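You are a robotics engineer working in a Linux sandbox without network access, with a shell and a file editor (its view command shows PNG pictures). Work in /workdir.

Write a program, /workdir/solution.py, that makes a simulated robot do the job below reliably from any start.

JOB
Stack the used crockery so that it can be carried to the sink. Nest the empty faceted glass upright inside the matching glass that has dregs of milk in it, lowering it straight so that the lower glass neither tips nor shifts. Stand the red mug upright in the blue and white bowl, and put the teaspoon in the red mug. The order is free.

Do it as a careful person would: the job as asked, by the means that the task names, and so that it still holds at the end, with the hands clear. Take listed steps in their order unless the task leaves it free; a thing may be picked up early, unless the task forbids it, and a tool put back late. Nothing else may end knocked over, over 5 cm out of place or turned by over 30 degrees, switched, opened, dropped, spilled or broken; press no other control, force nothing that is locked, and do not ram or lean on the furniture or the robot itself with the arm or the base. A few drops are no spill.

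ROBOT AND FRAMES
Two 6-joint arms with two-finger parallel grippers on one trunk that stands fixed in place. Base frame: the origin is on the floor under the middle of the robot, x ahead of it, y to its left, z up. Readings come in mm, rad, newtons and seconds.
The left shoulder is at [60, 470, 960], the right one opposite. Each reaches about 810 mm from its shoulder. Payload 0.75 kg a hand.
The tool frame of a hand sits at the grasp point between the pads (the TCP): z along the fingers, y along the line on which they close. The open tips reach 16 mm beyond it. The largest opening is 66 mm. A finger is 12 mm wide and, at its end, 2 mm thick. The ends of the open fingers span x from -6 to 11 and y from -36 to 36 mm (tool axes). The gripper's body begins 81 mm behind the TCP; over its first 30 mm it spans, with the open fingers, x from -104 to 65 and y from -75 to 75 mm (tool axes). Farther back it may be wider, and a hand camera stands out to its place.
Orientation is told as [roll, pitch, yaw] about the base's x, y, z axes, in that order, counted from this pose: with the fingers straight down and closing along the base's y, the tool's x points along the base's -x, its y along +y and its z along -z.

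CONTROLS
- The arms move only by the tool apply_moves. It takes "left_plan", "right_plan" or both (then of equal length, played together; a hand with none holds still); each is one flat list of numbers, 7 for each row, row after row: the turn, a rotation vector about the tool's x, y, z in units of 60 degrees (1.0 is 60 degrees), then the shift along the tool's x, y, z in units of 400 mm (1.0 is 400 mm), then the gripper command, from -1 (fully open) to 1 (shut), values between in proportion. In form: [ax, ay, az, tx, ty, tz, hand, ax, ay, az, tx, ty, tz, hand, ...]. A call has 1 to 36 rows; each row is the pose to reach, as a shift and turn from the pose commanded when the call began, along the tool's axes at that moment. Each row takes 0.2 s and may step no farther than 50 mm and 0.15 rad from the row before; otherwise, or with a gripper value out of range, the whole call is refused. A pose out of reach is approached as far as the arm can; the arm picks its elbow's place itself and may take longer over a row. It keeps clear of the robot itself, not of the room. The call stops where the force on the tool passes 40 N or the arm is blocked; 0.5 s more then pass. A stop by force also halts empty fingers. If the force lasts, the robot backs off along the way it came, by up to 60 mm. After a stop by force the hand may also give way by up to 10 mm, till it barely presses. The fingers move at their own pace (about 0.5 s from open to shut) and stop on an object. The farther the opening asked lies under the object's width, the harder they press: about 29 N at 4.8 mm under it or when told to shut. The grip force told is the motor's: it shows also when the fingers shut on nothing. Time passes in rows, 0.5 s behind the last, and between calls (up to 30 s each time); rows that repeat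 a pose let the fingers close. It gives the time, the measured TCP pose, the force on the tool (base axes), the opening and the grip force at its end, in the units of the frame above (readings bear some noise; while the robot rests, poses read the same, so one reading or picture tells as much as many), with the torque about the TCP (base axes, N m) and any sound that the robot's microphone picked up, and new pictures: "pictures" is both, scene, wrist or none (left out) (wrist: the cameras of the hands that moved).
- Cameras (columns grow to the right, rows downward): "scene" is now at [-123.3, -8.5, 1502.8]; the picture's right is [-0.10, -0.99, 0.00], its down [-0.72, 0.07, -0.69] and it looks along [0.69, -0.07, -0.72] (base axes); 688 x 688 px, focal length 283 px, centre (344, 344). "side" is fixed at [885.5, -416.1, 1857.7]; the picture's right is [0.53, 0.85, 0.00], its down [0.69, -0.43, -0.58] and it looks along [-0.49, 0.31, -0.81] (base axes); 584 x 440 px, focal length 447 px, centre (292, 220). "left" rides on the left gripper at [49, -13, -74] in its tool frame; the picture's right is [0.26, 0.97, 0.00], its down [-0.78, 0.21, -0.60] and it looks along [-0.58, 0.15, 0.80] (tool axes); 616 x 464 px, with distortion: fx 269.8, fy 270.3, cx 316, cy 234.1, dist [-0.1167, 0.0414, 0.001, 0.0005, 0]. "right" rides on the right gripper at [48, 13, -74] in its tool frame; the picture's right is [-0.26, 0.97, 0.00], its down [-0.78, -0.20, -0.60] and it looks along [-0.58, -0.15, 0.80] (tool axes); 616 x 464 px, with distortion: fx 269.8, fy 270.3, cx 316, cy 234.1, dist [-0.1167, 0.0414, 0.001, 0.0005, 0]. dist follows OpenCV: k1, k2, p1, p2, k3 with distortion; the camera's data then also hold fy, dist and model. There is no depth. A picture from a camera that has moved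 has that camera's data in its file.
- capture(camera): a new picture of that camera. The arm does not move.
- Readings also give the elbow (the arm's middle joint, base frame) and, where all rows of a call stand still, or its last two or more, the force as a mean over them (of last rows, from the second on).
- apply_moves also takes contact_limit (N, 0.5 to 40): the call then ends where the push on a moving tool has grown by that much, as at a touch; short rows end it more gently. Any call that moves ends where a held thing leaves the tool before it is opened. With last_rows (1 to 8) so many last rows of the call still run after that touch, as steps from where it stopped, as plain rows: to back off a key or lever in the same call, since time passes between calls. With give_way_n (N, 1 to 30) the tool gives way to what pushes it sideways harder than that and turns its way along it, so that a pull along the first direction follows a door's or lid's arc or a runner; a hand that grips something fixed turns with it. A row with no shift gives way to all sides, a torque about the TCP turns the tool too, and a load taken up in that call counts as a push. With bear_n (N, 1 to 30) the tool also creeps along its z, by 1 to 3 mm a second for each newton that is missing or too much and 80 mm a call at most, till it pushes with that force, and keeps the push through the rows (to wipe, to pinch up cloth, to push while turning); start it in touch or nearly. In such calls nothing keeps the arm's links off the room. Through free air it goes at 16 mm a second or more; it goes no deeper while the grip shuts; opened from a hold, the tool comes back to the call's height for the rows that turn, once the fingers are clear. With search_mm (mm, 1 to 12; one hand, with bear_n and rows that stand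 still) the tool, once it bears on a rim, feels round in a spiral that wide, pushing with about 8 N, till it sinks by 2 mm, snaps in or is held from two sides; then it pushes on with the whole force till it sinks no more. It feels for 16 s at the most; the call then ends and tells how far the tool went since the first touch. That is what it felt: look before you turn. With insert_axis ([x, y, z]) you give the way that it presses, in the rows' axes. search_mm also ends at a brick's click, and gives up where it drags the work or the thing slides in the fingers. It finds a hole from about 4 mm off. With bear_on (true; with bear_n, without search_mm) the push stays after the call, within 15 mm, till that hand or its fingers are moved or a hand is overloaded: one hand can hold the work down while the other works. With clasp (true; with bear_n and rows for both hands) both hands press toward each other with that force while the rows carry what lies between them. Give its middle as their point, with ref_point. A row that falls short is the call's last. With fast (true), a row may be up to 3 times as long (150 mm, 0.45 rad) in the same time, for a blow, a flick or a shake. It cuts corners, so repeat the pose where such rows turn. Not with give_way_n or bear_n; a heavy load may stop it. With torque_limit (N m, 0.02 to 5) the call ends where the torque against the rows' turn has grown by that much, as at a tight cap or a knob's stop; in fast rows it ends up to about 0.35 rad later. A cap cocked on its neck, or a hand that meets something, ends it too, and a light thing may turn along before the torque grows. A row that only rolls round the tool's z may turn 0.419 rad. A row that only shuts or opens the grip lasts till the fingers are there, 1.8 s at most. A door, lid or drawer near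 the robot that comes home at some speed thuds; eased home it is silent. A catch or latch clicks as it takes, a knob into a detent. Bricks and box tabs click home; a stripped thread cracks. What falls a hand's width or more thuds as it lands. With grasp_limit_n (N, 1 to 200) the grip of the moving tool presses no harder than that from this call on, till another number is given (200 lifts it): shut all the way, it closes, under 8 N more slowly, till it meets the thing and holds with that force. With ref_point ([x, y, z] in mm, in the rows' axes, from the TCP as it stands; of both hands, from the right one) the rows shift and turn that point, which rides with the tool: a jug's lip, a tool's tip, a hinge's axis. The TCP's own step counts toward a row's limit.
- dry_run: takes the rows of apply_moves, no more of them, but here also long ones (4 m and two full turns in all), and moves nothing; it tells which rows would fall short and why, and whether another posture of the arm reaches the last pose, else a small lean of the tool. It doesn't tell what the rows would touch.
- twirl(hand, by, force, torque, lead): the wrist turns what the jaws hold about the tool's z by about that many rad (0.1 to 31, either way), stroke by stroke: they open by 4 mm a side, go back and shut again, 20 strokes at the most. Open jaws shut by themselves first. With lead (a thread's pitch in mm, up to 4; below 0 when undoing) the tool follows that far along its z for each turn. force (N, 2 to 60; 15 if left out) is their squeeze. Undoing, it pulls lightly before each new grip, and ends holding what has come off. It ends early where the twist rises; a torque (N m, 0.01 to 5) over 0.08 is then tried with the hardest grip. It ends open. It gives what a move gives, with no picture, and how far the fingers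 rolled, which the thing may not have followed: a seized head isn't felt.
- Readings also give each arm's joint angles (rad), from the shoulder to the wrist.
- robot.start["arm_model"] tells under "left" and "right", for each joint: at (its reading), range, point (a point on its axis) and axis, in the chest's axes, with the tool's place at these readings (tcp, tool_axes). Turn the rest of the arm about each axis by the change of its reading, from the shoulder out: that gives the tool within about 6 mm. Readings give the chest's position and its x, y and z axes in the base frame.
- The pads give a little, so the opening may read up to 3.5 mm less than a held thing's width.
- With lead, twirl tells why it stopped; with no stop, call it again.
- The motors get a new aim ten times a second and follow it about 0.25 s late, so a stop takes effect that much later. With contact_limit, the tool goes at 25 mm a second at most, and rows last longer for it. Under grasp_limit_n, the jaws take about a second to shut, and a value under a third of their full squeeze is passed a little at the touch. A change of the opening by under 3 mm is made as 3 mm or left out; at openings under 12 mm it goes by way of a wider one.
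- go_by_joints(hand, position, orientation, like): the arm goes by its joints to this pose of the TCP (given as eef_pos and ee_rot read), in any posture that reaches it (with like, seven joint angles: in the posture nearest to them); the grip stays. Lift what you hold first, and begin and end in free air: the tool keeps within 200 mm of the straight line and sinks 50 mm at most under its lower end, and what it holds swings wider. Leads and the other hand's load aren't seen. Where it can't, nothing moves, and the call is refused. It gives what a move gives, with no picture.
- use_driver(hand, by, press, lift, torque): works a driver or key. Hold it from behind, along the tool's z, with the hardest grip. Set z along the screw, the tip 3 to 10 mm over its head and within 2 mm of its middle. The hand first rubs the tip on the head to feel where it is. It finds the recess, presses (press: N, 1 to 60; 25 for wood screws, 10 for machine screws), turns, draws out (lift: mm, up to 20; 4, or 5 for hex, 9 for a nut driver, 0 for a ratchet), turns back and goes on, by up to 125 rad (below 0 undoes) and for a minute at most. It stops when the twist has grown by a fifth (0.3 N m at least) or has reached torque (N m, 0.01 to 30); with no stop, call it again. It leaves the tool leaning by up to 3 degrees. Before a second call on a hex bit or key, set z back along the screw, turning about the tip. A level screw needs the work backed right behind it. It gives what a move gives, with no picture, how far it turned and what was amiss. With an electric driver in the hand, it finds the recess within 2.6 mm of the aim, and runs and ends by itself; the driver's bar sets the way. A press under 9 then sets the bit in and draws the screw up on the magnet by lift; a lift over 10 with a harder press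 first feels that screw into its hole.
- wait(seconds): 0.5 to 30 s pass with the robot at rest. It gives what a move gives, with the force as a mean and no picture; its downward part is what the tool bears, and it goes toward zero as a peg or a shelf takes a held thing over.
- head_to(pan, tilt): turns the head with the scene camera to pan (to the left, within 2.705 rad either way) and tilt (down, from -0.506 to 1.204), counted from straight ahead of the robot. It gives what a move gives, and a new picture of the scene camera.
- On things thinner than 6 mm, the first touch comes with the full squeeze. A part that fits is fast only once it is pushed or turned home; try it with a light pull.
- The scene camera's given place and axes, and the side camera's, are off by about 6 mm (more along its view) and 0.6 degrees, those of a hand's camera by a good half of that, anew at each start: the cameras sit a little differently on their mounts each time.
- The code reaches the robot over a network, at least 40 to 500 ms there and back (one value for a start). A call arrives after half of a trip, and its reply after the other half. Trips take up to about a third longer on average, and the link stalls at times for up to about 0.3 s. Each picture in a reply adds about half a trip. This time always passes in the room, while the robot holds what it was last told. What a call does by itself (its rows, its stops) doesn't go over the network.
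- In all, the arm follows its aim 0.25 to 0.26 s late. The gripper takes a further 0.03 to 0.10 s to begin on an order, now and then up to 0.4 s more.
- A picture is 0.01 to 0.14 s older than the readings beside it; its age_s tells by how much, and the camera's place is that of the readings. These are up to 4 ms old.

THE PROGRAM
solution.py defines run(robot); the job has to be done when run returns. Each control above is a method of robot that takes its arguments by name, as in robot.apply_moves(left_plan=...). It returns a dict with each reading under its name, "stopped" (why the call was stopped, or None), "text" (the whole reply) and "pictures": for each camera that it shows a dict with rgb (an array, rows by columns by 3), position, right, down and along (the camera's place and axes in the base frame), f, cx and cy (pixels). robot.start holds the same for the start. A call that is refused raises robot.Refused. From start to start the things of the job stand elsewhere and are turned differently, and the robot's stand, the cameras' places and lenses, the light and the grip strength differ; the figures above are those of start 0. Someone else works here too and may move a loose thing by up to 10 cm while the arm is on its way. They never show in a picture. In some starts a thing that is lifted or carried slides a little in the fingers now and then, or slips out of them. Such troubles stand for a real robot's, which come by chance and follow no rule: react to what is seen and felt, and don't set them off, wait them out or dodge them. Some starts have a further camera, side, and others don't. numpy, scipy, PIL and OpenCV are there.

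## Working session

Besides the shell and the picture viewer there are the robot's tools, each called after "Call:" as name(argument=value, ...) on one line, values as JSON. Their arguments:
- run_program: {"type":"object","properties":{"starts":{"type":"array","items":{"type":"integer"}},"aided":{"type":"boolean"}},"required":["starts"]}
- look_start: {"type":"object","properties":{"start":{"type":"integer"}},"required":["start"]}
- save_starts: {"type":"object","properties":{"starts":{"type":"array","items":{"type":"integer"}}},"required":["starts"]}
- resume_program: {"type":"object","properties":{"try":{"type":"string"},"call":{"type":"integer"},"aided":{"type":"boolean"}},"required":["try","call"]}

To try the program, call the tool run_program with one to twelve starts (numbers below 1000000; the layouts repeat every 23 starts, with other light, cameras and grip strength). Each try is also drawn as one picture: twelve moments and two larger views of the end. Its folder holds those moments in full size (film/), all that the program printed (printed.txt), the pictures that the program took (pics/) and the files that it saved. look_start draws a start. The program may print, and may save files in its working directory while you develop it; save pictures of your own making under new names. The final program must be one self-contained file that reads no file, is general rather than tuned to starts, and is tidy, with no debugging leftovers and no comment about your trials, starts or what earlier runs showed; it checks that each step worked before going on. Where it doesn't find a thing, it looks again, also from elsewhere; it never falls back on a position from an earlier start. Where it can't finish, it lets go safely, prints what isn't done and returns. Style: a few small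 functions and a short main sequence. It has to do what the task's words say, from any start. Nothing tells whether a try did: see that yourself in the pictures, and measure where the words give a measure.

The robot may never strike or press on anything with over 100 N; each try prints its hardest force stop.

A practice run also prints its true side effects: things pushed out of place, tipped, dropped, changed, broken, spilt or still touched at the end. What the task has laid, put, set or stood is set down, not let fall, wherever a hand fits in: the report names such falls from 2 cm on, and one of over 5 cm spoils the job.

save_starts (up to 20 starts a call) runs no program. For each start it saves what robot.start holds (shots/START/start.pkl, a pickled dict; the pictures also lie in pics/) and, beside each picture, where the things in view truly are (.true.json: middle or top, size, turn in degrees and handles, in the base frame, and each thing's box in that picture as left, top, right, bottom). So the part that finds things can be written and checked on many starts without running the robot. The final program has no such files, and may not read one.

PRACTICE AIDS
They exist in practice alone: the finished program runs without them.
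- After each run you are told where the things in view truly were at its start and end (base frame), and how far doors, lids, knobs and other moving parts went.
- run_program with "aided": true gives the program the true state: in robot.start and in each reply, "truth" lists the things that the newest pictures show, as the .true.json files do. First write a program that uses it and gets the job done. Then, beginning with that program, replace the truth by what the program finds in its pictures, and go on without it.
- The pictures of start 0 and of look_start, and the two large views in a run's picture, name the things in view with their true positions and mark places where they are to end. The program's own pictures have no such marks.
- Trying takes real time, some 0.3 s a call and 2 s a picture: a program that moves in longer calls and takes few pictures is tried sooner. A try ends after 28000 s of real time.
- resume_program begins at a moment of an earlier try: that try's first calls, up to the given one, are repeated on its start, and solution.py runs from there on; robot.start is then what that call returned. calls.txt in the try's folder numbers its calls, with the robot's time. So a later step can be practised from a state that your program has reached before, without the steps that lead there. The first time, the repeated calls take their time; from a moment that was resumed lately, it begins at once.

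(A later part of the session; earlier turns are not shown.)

```bash
cd /workdir && cmp solution.py core_039.py && echo same && wc -l solution.py && diff core_039.py core.py; ls
```

```text
same
1328 solution.py
551c551
<         """The same for a vessel that lies with its mouth toward the camera, or leans in the bowl."""
---
>         """The same for a vessel that has toppled, on the counter or in the bowl, and shows its mouth."""
556a557
>             rests += itertools.product([self.levels[-1] - half], [60], range(-70, 71, 10), range(65, 100, 10))
609c610,611
<         if rim[2, 2] < np.cos(68 * DEG):
---
>         in_bowl = self.opaque and rim[2, 3] > COUNTER + self.lying_level + 12
>         if rim[2, 2] < np.cos(68 * DEG) and not in_bowl:
1158c1160
<             if near is None or clearance(near[:3, 3], kitchen.others(vessel)) < 5:
---
>             if near is None or (not vessel.opaque and clearance(near[:3, 3], kitchen.others(vessel)) < 5):
1175a1178,1179
>     if clearance(middle, kitchen.others(vessel)) == 0:
>         raise Trouble(f"the {vessel.name} lies in another thing, which would turn with it")
__pycache__
ba.py
build.sh
core.py
core_028.py
core_039.py
core_new.py
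core_old.py
core_prev.py
crop2.py
crops.py
dev.py
dev_cradle.py
dev_lay.py
dev_replay.py
dev_resume.py
dev_short.py
dev_solution.py
dev_topple.py
ed.py
harness.py
kin.py
lm.py
lv.py
mont.py
p1.py
p10.py
p11.py
p2.py
p3.py
p4.py
p5.py
p6.py
p7.py
p8.py
p9.py
pics
replay.json
runs
sh.sh
shots
solution.py
src
src_bak10
src_bak11
src_bak12
src_bak13
src_bak5
src_bak6
src_bak7
src_bak8
src_bak9
start0
t1.py
t10.py
t11.py
t12.py
t13.py
t14.py
t15.py
t16.py
t17.py
t18.py
t19.py
t2.py
t20.py
t21.py
t22.py
t23.py
t24.py
t25.py
t26.py
t27.py
t28.py
t29.py
t3.py
t30.py
t31.py
t32.py
t33.py
t34.py
t35.py
t36.py
t37.py
t38.py
t39.py
t4.py
t40.py
t41.py
t42.py
t43.py
t44.py
t45.py
t46.py
t47.py
t48.py
t49.py
t5.py
t50.py
t51.py
t52.py
t53.py
t54.pkl
t54.py
t55.py
t56.py
t57.pkl
t57.py
t58.py
t59.py
t6.py
t60.py
t61.py
t62.py
t63.py
t64.py
t65.py
t66.py
t67.py
t68.py
t69.py
t7.py
t70.py
t71.py
t72.py
t73.py
t74.py
t75.py
t76.py
t77.py
t78.py
t79.py
t8.py
t80.py
t81.py
t82.py
t83.py
t84.py
t85.py
t86.py
t87.py
t9.py
tab.py
v
vis.py
```

```bash
cd /workdir; sed -n 1,330p solution.py
```

```text
"""Stack the used crockery: glass into glass, mug into bowl, teaspoon into mug.

The head camera finds the things roughly. Each hand then works by its own camera, whose true
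pose it gets from the grain of the counter, because the arms' readings are some degrees off.
Lengths are in mm, angles in rad, and poses are 4x4 matrices in the base frame.
"""
import itertools
from dataclasses import dataclass

import cv2
import numpy as np
from scipy.optimize import least_squares
from scipy.spatial.transform import Rotation

COUNTER = 920.0
UP = np.array([0.0, 0.0, 1.0])
DEG = np.pi / 180


class Trouble(Exception):
    """A step did not work out."""


# ---------------------------------------------------------------- geometry

def pose(position=(0, 0, 0), turn=(0, 0, 0)):
    """Pose from a position and a rotation vector."""
    T = np.eye(4)
    T[:3, :3] = cv2.Rodrigues(np.array(turn, float))[0]
    T[:3, 3] = position
    return T


def poses_at(points):
    poses = np.tile(np.eye(4), points.shape[:-1] + (1, 1))
    poses[..., :3, 3] = points
    return poses


def turn_x(angle):
    return pose(turn=(angle, 0, 0))


def turn_y(angle):
    return pose(turn=(0, angle, 0))


def turn_z(angle):
    return pose(turn=(0, 0, angle))


def turns(degrees):
    """Turns about z all the way round, so many degrees apart."""
    return np.array([turn_z(angle * DEG) for angle in range(0, 360, degrees)])


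def turn_of(T):
    return Rotation.from_matrix(T[:3, :3]).as_rotvec()


def carry(T, points):
    return np.asarray(points) @ T[:3, :3].T + T[:3, 3]


def carry_all(poses, points):
    """The points as each of these poses carries them."""
    return np.einsum("nij,...j->n...i", poses[:, :3], np.insert(points, 3, 1, axis=-1))


def nudged(T, change):
    """T shifted by change[:3] and turned about its own origin by change[3:] (base axes)."""
    out = pose(turn=change[3:]) @ T
    out[:3, 3] = T[:3, 3] + change[:3]
    return out


def raised(T, height):
    return pose(UP * height) @ T


def difference(T, base):
    """The change that nudges base to T."""
    return np.r_[T[:3, 3] - base[:3, 3], turn_of(T @ inv(base))]


def heading(vector):
    return np.arctan2(vector[1], vector[0])


def is_askew(T):
    return T[2, 2] < np.cos(14 * DEG)


def spokes(count):
    angles = np.arange(count) * 2 * np.pi / count
    return np.stack([np.cos(angles), np.sin(angles), 0 * angles], -1)


def level_grid(middle, half, height, step):
    """Points of a level square or rectangle; rows run along x and columns along y."""
    x, y = (m + np.arange(-h, h + step / 2, step) for m, h in zip(middle, np.ones(2) * half))
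    return np.stack(np.broadcast_arrays(x[:, None], y, height), -1)


inv, norm = np.linalg.inv, np.linalg.norm
FINGERS_DOWN = turn_y(np.pi)


# ---------------------------------------------------------------- arm

UPPER_ARM, FOREARM, WRIST_TO_TCP, ELBOW_OFFSET = 305.9, 300.0, 200.0, 0.1974
WRIST_REACH = 577.0
JOINT_LOW = np.array([-2.0, -1.2, 0.8, -2.9, 0.2, -2.95])
JOINT_HIGH = np.array([2.0, 1.15, 2.75, 2.9, 2.12, 2.95])


def shoulder(side):
    return np.array([60.0, 470.0 if side == "left" else -470.0, 960.0])


def wrist(side, T):
    """Where the wrist is at this tool pose, seen from the shoulder."""
    return T[..., :3, 3] - WRIST_TO_TCP * T[..., :3, 2] - shoulder(side)


def forward(side, joints):
    """Tool pose at six joint angles, counted as on the right arm."""
    pan, lift, elbow, roll, pitch, spin = joints
    return (pose(shoulder(side)) @ turn_z(pan) @ turn_y(lift + ELBOW_OFFSET) @ pose(UP * UPPER_ARM)
            @ turn_y(elbow - ELBOW_OFFSET) @ pose(UP * FOREARM)
            @ turn_z(roll) @ turn_y(pitch) @ turn_z(spin) @ pose(UP * WRIST_TO_TCP))


def inverse(side, T):
    """Joint angles for a tool pose, or for each in a list; beyond its reach the arm comes out straight."""
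    x, y, z = wrist(side, T).T
    cosine = (x * x + y * y + z * z - UPPER_ARM ** 2 - FOREARM ** 2) / (2 * UPPER_ARM * FOREARM)
    pan, bend = np.arctan2(y, x), np.arccos(np.clip(cosine, -1, 1))
    lift = np.arctan2(np.hypot(x, y), z) - np.arctan2(FOREARM * np.sin(bend), UPPER_ARM + FOREARM * cosine)
    M = (Rotation.from_euler("ZY", np.transpose([pan, lift + bend])).inv().as_matrix() @ T[..., :3, :3]).T
    return np.transpose([pan, lift - ELBOW_OFFSET, bend + ELBOW_OFFSET, np.arctan2(M[2, 1], M[2, 0]),
                         np.arccos(np.clip(M[2, 2], -1, 1)), np.arctan2(M[1, 2], -M[0, 2])])


# ---------------------------------------------------------------- pictures

GREY = (1 / 3, 1 / 3, 1 / 3)


class View:
    """A picture, as logarithms of its colours with nan where it is masked, and its camera."""

    def __init__(self, picture):
        self.tone = np.log(picture["rgb"].astype(np.float32) + 10)
        self.focal = np.array([picture["f"], picture.get("fy", picture["f"])])
        self.centre = np.array([picture["cx"], picture["cy"]]) - 0.5
        self.dist = picture.get("dist", np.zeros(5))
        self.camera = pose(picture["position"])
        axes = np.array([picture["right"], picture["down"], picture["along"]]).T
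        self.camera[:3, :3] = Rotation.from_matrix(axes).as_matrix()

    def pixels(self, points):
        x, y, z = np.moveaxis(carry(inv(self.camera), points).astype(np.float32), -1, 0)
        x, y = x / np.maximum(z, 1), y / np.maximum(z, 1)
        k1, k2, p1, p2, k3 = self.dist
        r2 = np.minimum(x * x + y * y, 4)
        gain = 1 + r2 * (k1 + r2 * (k2 + r2 * k3)) + 2 * (p1 * y + p2 * x)
        return np.stack([x * gain + p2 * r2, y * gain + p1 * r2], -1) * self.focal + self.centre

    def sample(self, points, mix=GREY):
        """This mix of the colours, or these columns of mixes, where the points appear."""
        pixels = self.pixels(points).astype(np.float32)
        flat = np.resize(pixels, (pixels.size // 2000 + 1, 1000, 2))
        values = cv2.remap(self.tone, flat, None, cv2.INTER_LINEAR, borderValue=(np.nan,) * 3)
        return values.reshape(-1, 3)[:pixels.size // 2].reshape(pixels.shape[:-1] + (3,)) @ np.float32(mix)

    def pixel_size(self, point):
        return norm(point - self.camera[:3, 3]) / self.focal[0]

    def behind(self, point, height):
        """Where the line of sight through a point has this height."""
        sight = point - self.camera[:3, 3]
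        return point + sight * (height - point[2]) / sight[2]

    def hide(self, points):
        """Mask what lies within the outline of these points."""
        cv2.fillConvexPoly(self.tone, cv2.convexHull(self.pixels(points).astype(np.int32)), (np.nan,) * 3)


def finger_points(gap, slack=0.0, step=6.0):
    """Corners of cuts through both fingers in the tool frame: (finger, cut, corner, xyz)."""
    back = np.arange(-slack, 72, step)
    cuts = [[(3.5 + edge * (5 + flare * b + slack), gap / 2 + thick * b + out, 16 - b)
             for flare, thick, out in ((0.36, 0.08, -slack), (0.2, 0.5, 2 + slack))
             for edge in (-1, 1)] for b in back]
    return np.array([cuts, np.multiply(cuts, (1, -1, 1))])


def hand_view(picture, tool, mount, gap):
    """A hand camera's view with the tool at this pose, and the fingers masked."""
    view = View(picture)
    view.camera = tool @ mount
    for finger in finger_points(gap, slack=1.5):
        for near, far in zip(finger, finger[1:]):
            view.hide(carry(tool, np.r_[near, far]))
    return view


def calibrate_mount(pictures, mount):
    """The camera's true pose on the hand, from the outline of the wide open fingertips."""
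    corners = np.array([(-11.9, 36.5, -12.4), (-1.5, 33.2, 16), (8.8, 33.2, 16), (9, 34.5, 16),
                        (12.2, 46.6, -5.2)])
    edges = [(corners[0], corners[1], (-1, -1, 0)), (corners[1], corners[2], (0, -1, 0)),
             (corners[3], corners[4], (1, 0, 0))]
    outline = np.array([[(a + (b - a) * t + np.multiply(out, s)) * (1, side, 1)
                         for a, b, out in edges for t in np.linspace(0.1, 0.9, 8) for side in (1, -1)]
                        for s in (-0.6, 0.6)])
    views = [View(picture) for picture in pictures]
    for view in views:
        view.camera = mount
    best = np.zeros(3)
    for step, count in ((1.0, 11), (0.25, 5)):
        shifts = best + step * np.array(list(itertools.product(range(-count, count + 1), repeat=3)))
        score = 0
        for view in views:
            inside, outside = view.sample(outline[:, None] - shifts[:, None], np.eye(3))
            score = score + np.minimum(np.nan_to_num(norm(outside - inside, axis=-1)), 0.4).mean(1)
        best = shifts[np.argmax(score)]
    return pose(best) @ mount


def grain(view, points):
    """The counter's fine grain at a grid of points, and where it can be seen."""
    grey = view.sample(points)
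    seen = cv2.erode(np.isfinite(grey).astype(np.uint8), np.ones((7, 7)))
    grey = np.nan_to_num(grey, nan=4.5)
    detail = cv2.GaussianBlur(grey, (0, 0), 0.8) - cv2.GaussianBlur(grey, (0, 0), 3.0)
    return np.clip(detail, -0.08, 0.08), seen


def match_grain(a, b, edge, reach, patch=11):
    """Spots of the counter that both views show, as rays in the frames of their cameras."""
    middle = (a.camera[:3, 3] + b.camera[:3, 3]) / 2
    step = max(a.camera[2, 3] - COUNTER, b.camera[2, 3] - COUNTER) / a.focal[0]
    points = level_grid(middle, 320 * step, COUNTER, step)
    (first, first_seen), (second, second_seen) = grain(a, points), grain(b, points)
    usable = cv2.erode(first_seen & second_seen & (points[..., 0] > edge + 10), np.ones((2 * patch + 1,) * 2))
    wide = patch + int(reach / step)
    pairs = []
    for i, j in itertools.product(range(wide, len(points) - wide, 16), repeat=2):
        if not usable[i, j]:
            continue
        fit = cv2.matchTemplate(second[i - wide:i + wide + 1, j - wide:j + wide + 1],
                                first[i - patch:i + patch + 1, j - patch:j + patch + 1],
                                cv2.TM_CCOEFF_NORMED)
        u, v = np.unravel_index(fit.argmax(), fit.shape)
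        if fit[u, v] > 0.45 and 0 < min(u, v) and max(u, v) < len(fit) - 1:
            shift = np.array([u + peak_offset(*fit[u - 1:u + 2, v]), v + peak_offset(*fit[u, v - 1:v + 2])])
            pairs.append((points[i, j], points[i, j] + np.r_[shift - wide + patch, 0] * step))
    if len(pairs) < 15:
        return None
    pairs = np.array(pairs)
    _, good = cv2.findHomography(pairs[:, 0, :2].copy(), pairs[:, 1, :2].copy(), cv2.RANSAC, 0.7 * step)
    if good is None or good.sum() < 15:
        return None
    pairs = pairs[good.ravel() > 0][::good.sum() // 80 + 1]
    return carry(inv(a.camera), pairs[:, 0]), carry(inv(b.camera), pairs[:, 1])


def peak_offset(before, peak, after):
    return 0.5 * (before - after) / np.minimum(before - 2 * peak + after, -1e-6)


class Survey:
    """An arm's true geometry: the errors of its joints and of its camera's seat are fitted so
    that its pictures agree on the level counter."""

    DOUBT = np.repeat([1.5 * DEG, 2.5 * DEG, 1.5, 0.5 * DEG], 3)

    def __init__(self, side, mount, edge):
        self.side, self.mount, self.edge = side, mount, edge
        self.errors = np.zeros(12)
        self.views, self.readings, self.matches = [], [], {}

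    def tool(self, joints):
        """The true tool pose at these joint readings."""
        return forward(self.side, joints + self.errors[:6]) @ pose(*self.errors[6:].reshape(2, 3))

    def joints(self, tool):
        """The joint readings at this true tool pose."""
        return inverse(self.side, tool @ inv(pose(*self.errors[6:].reshape(2, 3)))) - self.errors[:6]

    def add(self, view, joints):
        """Take in a view and tie it to some earlier ones, as far as they fit."""
        apart = [norm(difference(view.camera, old.camera) * (1, 1, 1, 30, 30, 30)) for old in self.views]
        order = [i for i in np.argsort(apart) if 25 < apart[i] < 300]
        new = len(self.views)
        self.views.append(view)
        self.readings.append(joints)
        for reach in (16, 4) if order else ():
            for old in order[:2] + order[2:][len(order) // 3:][:1]:
                rays = match_grain(self.views[old], view, self.edge, reach)
                if rays is not None:
                    self.matches[old, new] = rays
            self.adjust()
        while self.matches:
            strains = [np.sqrt(np.mean(off ** 2)) for off in self.misfits(self.errors)[2:]]
            if max(strains) < 1.2:
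                break
            del self.matches[list(self.matches)[np.argmax(strains)]]
            self.adjust()

    def misfits(self, errors):
        """How unlikely these errors are in themselves, and how many pixels each match is off."""
        self.errors, parts = errors, []
        tools = [self.tool(joints) for joints in self.readings]
        for view, tool in zip(self.views, tools):
            view.camera = tool @ self.mount
        for (i, j), (rays, seen) in self.matches.items():
            a, b = self.views[i], self.views[j]
            rays = rays @ a.camera[:3, :3].T
            spots = carry(inv(b.camera), a.camera[:3, 3] + rays * (COUNTER - a.camera[2, 3]) / rays[:, 2:])
            parts.append(((spots[:, :2] / spots[:, 2:] - seen[:, :2] / seen[:, 2:]) * b.focal).ravel())
        shift = (tools[0] - forward(self.side, self.readings[0]))[:3, 3]
        return [errors / self.DOUBT, shift / 4] + parts

    def adjust(self):
        fit = least_squares(lambda share: np.concatenate(self.misfits(share * self.DOUBT)),
                            self.errors / self.DOUBT, max_nfev=5)
        self.misfits(fit.x * self.DOUBT)
```

```bash
cd /workdir && sed -n 330,720p solution.py
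```

```text
        self.misfits(fit.x * self.DOUBT)


# ---------------------------------------------------------------- finding things

@dataclass(frozen=True)
class Ring:
    """A circle that shows on a vessel, so deep under the rim: a dark line of some width, or
    else a step in brightness. One behind opaque walls shows only through a mouth of some radius."""
    radius: float
    mix: tuple
    clear: float
    line: float = 0.0
    depth: float = 0.0
    mouth: float = 0.0

    def contrast(self, view, rims, rays, offsets=0.0):
        """How the circle stands out along these rays, with 1 for clearly and nan for hidden."""
        outward = (rims[..., :3, :3] @ rays[..., None])[..., 0]
        points = rims[..., :3, 3] - self.depth * rims[..., :3, 2] + (self.radius + offsets) * outward
        middle = points.reshape(-1, 3).mean(0)
        across = np.cross(np.cross(rims[..., :3, 2], outward), view.camera[:3, 3] - middle)
        width = max(self.line or 1.2, (1.6 if self.line else 1.2) * view.pixel_size(middle))
        across *= width / norm(across, axis=-1, keepdims=True)
        steps = (-1, -0.25, 0.25, 1) if self.line else (-1, 1)
        inner, *on, outer = view.sample(np.array([points + s * across for s in steps]), self.mix)
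        contrast = (np.minimum(inner, outer) - sum(on) / 2 if self.line else inner - outer) / self.clear
        if self.mouth:
            eye = view.camera[:3, 3] - rims[..., :3, 3]
            height = (eye * rims[..., :3, 2]).sum(-1, keepdims=True)
            entry = eye + (points - view.camera[:3, 3]) * height / (height + self.depth)
            contrast = np.where(norm(entry, axis=-1) < self.mouth, contrast, np.nan)
        return contrast

    def score(self, view, rims):
        """The share of the circle that stands out, for each of these poses of the rim."""
        total = seen = 0
        for spoke in spokes(36):
            contrast = self.contrast(view, rims, spoke)
            total, seen = total + np.nan_to_num(np.clip(contrast, -0.3, 1)), seen + np.isfinite(contrast)
        return total / np.maximum(seen, 18)

    def trace(self, view, rim, reach):
        """Spots within reach of the circle at which it stands out, and how many were looked for."""
        rays, offsets = spokes(90), np.linspace(-reach, reach, 33)
        contrast = cv2.GaussianBlur(self.contrast(view, rim, rays[:, None], offsets[:, None]), (9, 1), 0)
        seen, peak = np.isfinite(contrast).all(1), np.nan_to_num(contrast).argmax(1)
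        found = seen & (np.nan_to_num(contrast).max(1) > 0.4) & (peak > 0) & (peak < 32)
        return carry(rim, rays * (self.radius + offsets[peak, None]) - UP * self.depth)[found], seen.sum()

    def misses(self, view, rim, spots):
        """By how much the lines of sight to these spots miss the circle."""
        back = pose(UP * self.depth) @ inv(rim)
        eye = carry(back, view.camera[:3, 3])
        lines = carry(back, spots) - eye
        return norm(eye - lines * eye[2] / lines[:, 2:], axis=1) - self.radius


def fit_rim(view, rings, rim, doubt):
    """The pose near rim at which the rings fit best, given how far each of its six parts may
    be off, and the share that agrees with it of what shows of the first ring, or of the first two."""
    noise, share = max(1.0, view.pixel_size(rim[:3, 3])), np.zeros(6)

    def moved(share):
        return rim @ pose(*(share * doubt).reshape(2, 3))

    for reach in (4, 2.5, 2):
        traces = [ring.trace(view, moved(share), reach * noise) for ring in rings]

        def misfit(share):
            return np.concatenate([ring.misses(view, moved(share), spots) / noise
                                   for ring, (spots, _) in zip(rings, traces)] + [2 * share])

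        share = least_squares(misfit, share, loss="soft_l1").x
    hits, tries = np.cumsum([((abs(ring.misses(view, moved(share), spots)) < 1.5 * noise).sum(), looked_for)
                             for ring, (spots, looked_for) in zip(rings[:2], traces)], 0).T
    return moved(share), max(hits / np.maximum(tries, 30))


def scattered(doubt, spread, count=3000):
    """Small changes of a pose, from none up to so many times the doubt in its six parts."""
    changes = np.random.default_rng(0).normal(size=(count, 6)) * doubt * np.linspace(0, spread, count)[:, None]
    poses = poses_at(changes[:, :3])
    poses[:, :3, :3] = Rotation.from_rotvec(changes[:, 3:]).as_matrix()
    return poses


GLASS_RIM = Ring(40.4, GREY, 0.17, line=3.0)
GLASS_LEDGE = Ring(36.0, GREY, 0.17, line=2.2, depth=22)
GLASS_FLOOR = Ring(27.3, GREY, 0.15, line=2.0, depth=80)
MILK = Ring(27.0, GREY, 0.5)
MUG_RIM = Ring(38.3, (0, 0.5, 0.5), 0.5)
MUG_FLOOR = Ring(33.7, GREY, -0.15, depth=84.5, mouth=34)
BOWL_RIM = Ring(74.0, (1, 0, 0), 0.5)
RED, BLUE = (1.7, -0.85, -0.85), (-10, 0, 10)
MILK_LEVEL = COUNTER + 17


def peaks(score, poses, apart, count=12):
    """The highest local peaks of a map of scores, each with its pose."""
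    tops = score >= cv2.dilate(score, np.ones((2 * apart + 1,) * 2))
    return sorted(zip(score[tops], poses[tops]), key=lambda peak: -peak[0])[:count]


def spoon_edges():
    """Points on the outlines of the spoon's handle and of its bowl, each with its way outward."""
    x, turn = np.r_[-69, -68.3, -66.5, np.linspace(-63, 19, 13)], np.linspace(2.7, 0, 16)
    half = np.interp(x, (-69, -68.3, -66.5, -63, -50, 10), (0, 2, 3.6, 4.3, 4.1, 2.2))
    x, half = np.array([x, 47 + 23 * np.cos(turn)]), np.array([half, 14.3 * np.sin(turn)])
    points = np.stack([x, half, np.interp(x, (-70, -50, 15, 30, 70), (2.5, 3.5, 13, 10, 9))], -1)
    out = np.cross(UP, np.gradient(points, axis=1))
    out /= norm(out, axis=-1, keepdims=True)
    return [np.concatenate([part, part * (1, -1, 1)], 1) for part in (points, out)]


def sharpness(view, poses, edges, clear, unseen):
    """How much of each of these outlines shows as a change of colour, for each pose of their thing."""
    points, out = edges
    width = max(0.7, view.pixel_size(poses[0, :3, 3]))
    inside, outside = (view.sample((points + side * width * out) @ poses[:, None, :3, :3].swapaxes(2, 3)
                                   + poses[:, None, None, :3, 3], np.eye(3)) for side in (-1, 1))
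    return np.nan_to_num(np.minimum(norm(outside - inside, axis=-1) / clear, 1), nan=unseen).mean(-1)


def oddness(view, points, step):
    """From 0 to 1, how unlike the counter round it each point of a level grid looks."""
    colours = view.sample(points, np.array([GREY, (-3, 3, 0), (0, 2, -2)]).T)
    seen = np.isfinite(colours).all(-1)
    colours = np.nan_to_num(colours - np.ma.median(np.ma.masked_invalid(colours), 1, keepdims=True).filled(0))
    around = cv2.medianBlur(np.clip(128 + 80 * colours, 0, 255).astype(np.uint8), int(25 / step) * 2 + 1)
    odd = norm(cv2.GaussianBlur(colours, (0, 0), 1.2 / step) - (around - 127.5) / 80, axis=-1)
    return np.where(seen, np.clip(odd / np.median(odd[seen]) / 3 - 0.4, 0, 1), 0.15).astype(np.float32)


def match_spoon(view, middle, reach):
    """Poses round a point at which something like a handle and a bowl lies, the likeliest first."""
    step, half = max(1.5, 0.6 * view.pixel_size(middle)), 100
    points = level_grid(middle, np.add(reach, half), COUNTER, step)
    odd, size, eye = oddness(view, points, step), int(half / step), view.camera[:3, 3] - middle
    scores = []
    for turn in turns(5):
        score = 1
        for edge, out, depths in zip(*spoon_edges(), ((-2.5, -2), (-9, -5, -2))):
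            kernel = np.zeros((2 * size + 1,) * 2, np.float32)
            for offset, weight in [(depth, 1 / len(depths)) for depth in depths] + [(5, -0.5), (7, -0.5)]:
                spots = eye + (carry(turn, edge + offset * out) - eye) * eye[2] / (eye[2] - edge[:, 2:])
                cells = np.clip(np.rint(spots[:, :2].T / step).astype(int), -size, size) + size
                np.add.at(kernel, tuple(cells), weight)
            score = score * np.maximum(cv2.filter2D(odd, -1, kernel), 0)[size:-size, size:-size]
        scores.append(score)
    poses = poses_at(points[size:-size, size:-size]) @ turns(5)[np.argmax(scores, 0)]
    return peaks(np.max(scores, 0), poses, int(40 / step))


def find_edge(view):
    """Where the counter begins: its front is lighter than the cupboard under it."""
    points = level_grid((350, 0), (200, 300), COUNTER - 38, 3)
    rows = np.ma.median(np.ma.masked_invalid(view.sample(points, (0, 0.5, 0.5))), 1)
    return points[(rows[2:] - rows[:-2]).argmax() + 1, 0, 0]


# ---------------------------------------------------------------- the things

STANDING = np.array([5, 5, 1e-3, 1e-5, 1e-5, 1e-5])
CLOSE_BY = np.array([5, 5, 3, 1e-5, 1e-5, 1e-5])
LOOSE = np.array([4, 4, 3, 4 * DEG, 4 * DEG, 1e-5])
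PINCHED = np.array([2, 0.6, 3, 1.5 * DEG, 3 * DEG, 1 * DEG])


@dataclass(eq=False)
class Vessel:
    """A round piece of crockery. Its pose is that of the middle of its rim, with x toward a
    handle; its levels are the rim's heights on the counter and in the vessel that it goes into.
    The fingers pinch so much of its wall, and on its side it lies at so many degrees."""
    name: str
    rings: tuple
    levels: tuple
    tint: tuple = None
    milk: bool = False
    handle: bool = False
    pinch: float = 0.0
    depth: float = 0.0
    lying: float = 90.0
    pose: np.ndarray = None
    gaps, sink, leeway, strip = (1.0, 14.0), 0, 14, 310

    def __post_init__(self):
        self.ring, self.height, self.opaque = self.rings[0], self.levels[0], self.tint is not None
        self.lying_level = (self.ring.radius + 1) * np.sin(self.lying * DEG)
        self.posts = np.array([(0, 0, 0, self.ring.radius + 3)] + [(55, 0, -8, 25)] * self.handle)

    def outline(self):
        rays = spokes(16)
        body = np.r_[rays * (self.ring.radius + 3), rays * self.ring.radius - UP * self.height]
        return np.r_[body, [(78, 0, -15), (78, 0, -60)]] if self.handle else body

    def is_raised(self, rim):
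        return rim[2, 3] > COUNTER + self.height + 7

    def looks_right(self, view, rim):
        """Whether the vessel with this rim has the colour, or the milk or none, that it should."""
        if self.opaque:
            wall = [spokes(36) * (self.ring.radius + 1 - 0.1 * depth) - UP * depth for depth in (0, 3, 10, 25)]
            least = 0.7 if self.ring.score(view, rim) > 0.9 else 1
            return (view.sample(carry(rim, wall), self.tint) > least).any(0).mean() > 0.15
        pool = level_grid(rim[:2, 3], 4 * max(1, view.pixel_size(rim[:3, 3])), MILK_LEVEL, 1.5)
        milk = MILK.score(view, poses_at(pool)).max() > 0.45
        stacked = max(self.ring.score(view, poses_at(pool + UP * rise)).max() for rise in (102, 106)) > 0.4
        return np.isfinite(view.sample(pool)).any() and (milk or stacked) == (self.milk or self.is_raised(rim))

    def candidates(self, view, middle, reach):
        """Poses round a point at which the view shows such a vessel, the likeliest first."""
        step = max(1.5, 0.7 * view.pixel_size(middle))
        rims = poses_at(level_grid(middle, reach, middle[2], step))
        score = self.ring.score(view, rims)
        if self.milk:
            score += cv2.dilate(MILK.score(view, raised(rims, MILK_LEVEL - middle[2])), np.ones((7, 7)))
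        return [rim for _, rim in sorted(peaks(score, rims, int(30 / step)),
                                         key=lambda peak: -peak[0] - 0.35 * self.looks_right(view, peak[1]))]

    def askew_candidates(self, view, middle):
        """The same for a vessel that lies with its mouth toward the camera, or leans in the bowl."""
        half, toward, tops = self.height / 2, heading(view.camera[:3, 3] - middle), []
        level = self.lying_level - half * np.cos(self.lying * DEG)
        rests = list(itertools.product([level], [150], range(-70, 71, 10), [self.lying]))
        if self.opaque:
            rests += itertools.product([self.levels[-1] - half], [60], range(0, 360, 15), range(15, 60, 10))
        for level, reach, yaw, lean in rests:
            rims = (poses_at(level_grid(middle, reach, COUNTER + level, 2.5))
                    @ (turn_z(toward + yaw * DEG) @ turn_y(lean * DEG) @ pose(UP * half)))
            tops += peaks(self.ring.score(view, rims), rims, 10, count=2)
        tops = sorted(tops, key=lambda peak: -peak[0])[:12]
        rims = [self.best_of(view, rim @ scattered(LOOSE, 2)) for _, rim in tops]
        return sorted(rims, key=lambda rim: -self.score(view, rim))

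    def lying_axis(self, view, middle):
        """The pose, with x along its axis, at which the view shows a tinted wall lying, or None."""
        points = level_grid(middle, 150, COUNTER + self.lying_level, 3)
        tinted = cv2.blur(np.float32(view.sample(points, self.tint) > 1), (23, 23))
        axis = pose(points.reshape(-1, 3)[tinted.argmax()])
        rays = np.tile(np.roll(spokes(24), 1, 1), (6, 1))
        along = np.repeat(np.linspace(-0.49, 0.49, 6), 24)[:, None] * (self.height, 0, 0)
        for spread in (2, 0.5, 0.15):
            axes = axis @ scattered((8, 8, 0, 0, 0, 50 * DEG), spread)
            eyes = carry_all(inv(axes), view.camera[:3, 3])
            facing = eyes @ rays.T / norm(eyes[:, 1:], axis=1, keepdims=True)
            on, beside = (view.sample(carry_all(axes, along + rays * (self.ring.radius + out)), self.tint) > 1
                          for out in (0, 6))
            scores = np.average(on, 1, facing > 0.2) - np.average(beside, 1, abs(facing) < 0.3)
            axis = axes[scores.argmax()]
        return axis if scores.max() > 0.6 else None

    def score(self, view, rims):
        return sum(ring.score(view, rims) for ring in self.rings)

    def best_of(self, view, rims, handicaps=0):
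        return rims[np.argmax(self.score(view, rims) - handicaps)]

    def measure(self, view, near, doubt=STANDING):
        """The exact pose close to this one, or None if the view does not show the vessel there."""
        if is_askew(near):
            return self.measure_askew(view, near)
        for level in sorted(self.levels, key=lambda level: abs(COUNTER + level - near[2, 3])):
            if (rim := self.measure_at(view, near, level, doubt)) is not None:
                return rim
        return None

    def measure_at(self, view, near, level, doubt=STANDING):
        loose = level > self.height
        middles = [view.behind(near[:3, 3], COUNTER + level + rise) for rise in ((0, 4, 8) if loose else (0,))]
        rims = np.concatenate([poses_at(level_grid(at, 12, at[2], 1)).reshape(-1, 4, 4) for at in middles])
        rim = rims[self.ring.score(view, rims).argmax()] @ turn_z(heading(near[:, 0]))
        if loose and self.opaque:
            rim = self.best_of(view, rim @ scattered(LOOSE * (0.3, 0.3, 1, 1, 1, 1), 2))
        rim, agreement = fit_rim(view, self.rings[:2], rim, LOOSE if loose else doubt)
        return rim if agreement > (0.6 if loose or self.handle else 0.45) and self.is_raised(rim) == loose else None

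    def measure_askew(self, view, near):
        rim, agreement = fit_rim(view, self.rings, self.best_of(view, near @ scattered(LOOSE, 2.5)), LOOSE)
        if rim[2, 2] < np.cos(68 * DEG):
            rim[:3, 3] = view.behind(rim[:3, 3], COUNTER + self.lying_level)
        lip, within = view.sample(carry(rim, [spokes(36) * self.ring.radius * share for share in (0.95, 0.5)]))
        is_base = self.opaque and (lip < within - 0.3).mean() > 0.45
        return rim if agreement > (0.7 if self.opaque else 0.55) and not is_base else None

    def measure_held(self, view, tool, hold, gap):
        """The vessel's pose in the hand, where it may have slid from this hold; None if it is not there."""
        def best_near(tool):
            rim = self.best_of(view, tool @ scattered(PINCHED, 2.5) @ hold)
            return self.best_of(view, tool @ scattered(PINCHED, 0.7) @ inv(tool) @ rim)

        slides = np.array([0, 7, 14, 21])
        rims = np.array([best_near(raised(tool, -slide)) for slide in slides])
        rim, agreement = fit_rim(view, self.rings, self.best_of(view, rims, 0.02 * slides), LOOSE)
        return inv(tool) @ rim if agreement > 0.45 else None

    def has_moved(self, view):
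        """Whether the little that shows past a load rules out the vessel's place, or fits another far better."""
        ring, level = (MILK, MILK_LEVEL) if self.milk else (self.ring, self.pose[2, 3])
        points = level_grid(self.pose[:2, 3], 102, level, 1.5)
        contrast = ring.contrast(view, poses_at(points)[:, :, None], spokes(90))
        support = np.nansum(np.clip(contrast, -0.3, 1) - 0.2, -1)
        in_place = norm((points - self.pose[:3, 3])[..., :2], axis=-1) < 8
        return support[in_place].max() < max(support.max() - 13, -0.6)

    def turned(self, views, rim):
        """The rim's pose, turned so that its x points to where the views show a handle."""
        if not self.handle:
            return rim
        bow = np.array([(50, 0, -15), (60, 0, -16), (68, 0, -23), (72, 0, -35), (70, 0, -50), (60, 0, -66)])
        rims = rim @ turns(4)
        points = np.array([[carry(T, bow + (0, aside, 0)) for T in rims] for aside in (0, 13, -13)])
        score = 0
        for view in views:
            on, left, right = np.clip(np.nan_to_num(view.sample(points, self.tint)) - 0.6, 0, 0.6)
            score = score + np.maximum(on - np.maximum(left, right), 0).mean(1)
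        return rims[score.argmax()]

    def grasps(self, side):
        """Ways to pinch the wall at the rim, as (cost, tool pose in the vessel's frame). A glass
        has to be held so that the camera sees its floor."""
        for azimuth, facing, tilt in itertools.product(range(-165, 181, 15), (1, -1), range(-40, 51, 10)):
            averted = (facing > 0) == (side == "left")
            if abs(azimuth) > 50 if self.handle else 20 * averted <= tilt <= 40:
                yield (((tilt - 5) / 22) ** 2 + 0.5 * (tilt < 0) + 0.3 * averted,
                       turn_z(azimuth * DEG) @ pose((self.ring.radius, 0, -self.pinch / 2 * np.cos(tilt * DEG)))
                       @ turn_z(facing * np.pi / 2) @ FINGERS_DOWN @ turn_y(tilt * DEG)
                       @ pose((-3.5, 0, self.pinch / 2 - 16)))

    def seats(self, target):
        """Poses at rest in the target."""
        seat = pose((-6.5 * self.handle, 0, COUNTER + self.levels[1]))
        return pose((*target.pose[:2, 3], 0)) @ turns(15) @ seat

    def is_in(self, view, target):
        """Whether the view shows the vessel upright in the target."""
        rim = self.measure_at(view, self.seats(target)[0], self.levels[1])
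        if rim is None or rim[2, 2] < np.cos(9.5 * DEG):
            return False
        self.pose = self.turned([view], rim)
        return True


@dataclass(eq=False)
class Spoon:
    """The teaspoon. Its pose is that of the counter under its middle, with x toward its bowl."""
    pose: np.ndarray = None
    name, height, opaque = "teaspoon", 0.0, True
    gaps, sink, depth, leeway, strip = (0.8, 14.0), 8, -3, 18, 220
    posts = np.array([(-55, 0, 14, 20), (-20, 0, 14, 20), (15, 0, 14, 20), (50, 0, 14, 24)])

    def outline(self):
        return np.array([(x, y * half, z) for x, half in ((-72, 6), (-25, 6), (20, 10), (47, 16), (72, 6))
                         for y in (-1, 1) for z in (0, 14)])

    def looks_right(self, view, T):
        return True

    def candidates(self, view, middle, reach):
        return [T for _, T in match_spoon(view, middle, reach)]

    def measure(self, view, near, doubt=STANDING):
        for spread in (2.5, 0.5):
            poses = near @ scattered((4, 2, 0, 0, 0, 2 * DEG), spread)
            scores = sharpness(view, poses, spoon_edges(), 0.3, 0.65)
            near, score = max(zip(poses, scores), key=lambda pair: pair[1].sum())
        return near if (score > (0.78, 0.6)).all() else None

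    def measure_held(self, view, tool, hold, gap):
        """The hold as the handle's end shows it; None if the spoon has slid or swung away from this one."""
        if gap < 5.3:  # Held on edge or by the neck, the handle does not show its end.
            return hold
        out = np.r_[spokes(24)[6:19], [(0, 1, 0), (0, -1, 0)] * 4]
        middles = np.r_[[(-65, 0, 3)] * 13, np.linspace((-62, 0, 3), (-50, 0, 3.5), 8)]
        holds = hold @ poses_at(level_grid((0, 0), (7, 2), 0, 1 / 3)).reshape(-1, 4, 4)
        scores = sharpness(view, tool @ holds, np.array([[middles + 4.3 * out], [out]]), 0.5, 0.4)
        return holds[scores.argmax()] if scores.max() > 0.66 else None

    def turned(self, views, T):
        return T

    def grasps(self, side):
        """Ways to pinch the handle by its edges: near its end, best with fingers that lean toward
        the bowl, or at the raised neck, where they may lean to any side."""
        ways = [(-30, 0, 0), (-48, 0, 0), *itertools.product([0], (0, 180), range(-30, 31, 15))]
        for (along, facing, aside), lean in itertools.product(ways, range(-50, 41, 5)):
            height = 5 * abs(np.sin(lean * DEG)) + AJAR / 2 * abs(np.sin(aside * DEG))
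            near_end = ((lean - 25) / 30) ** 2 + 3 * (along < -40)
            yield (near_end if along else 4 + (lean / 40) ** 2 + (aside / 20) ** 2,
                   pose((along, 0, height)) @ turn_z(facing * DEG) @ FINGERS_DOWN @ turn_y(-lean * DEG)
                   @ turn_x(aside * DEG) @ pose((-3.5, 0, -16)))
```

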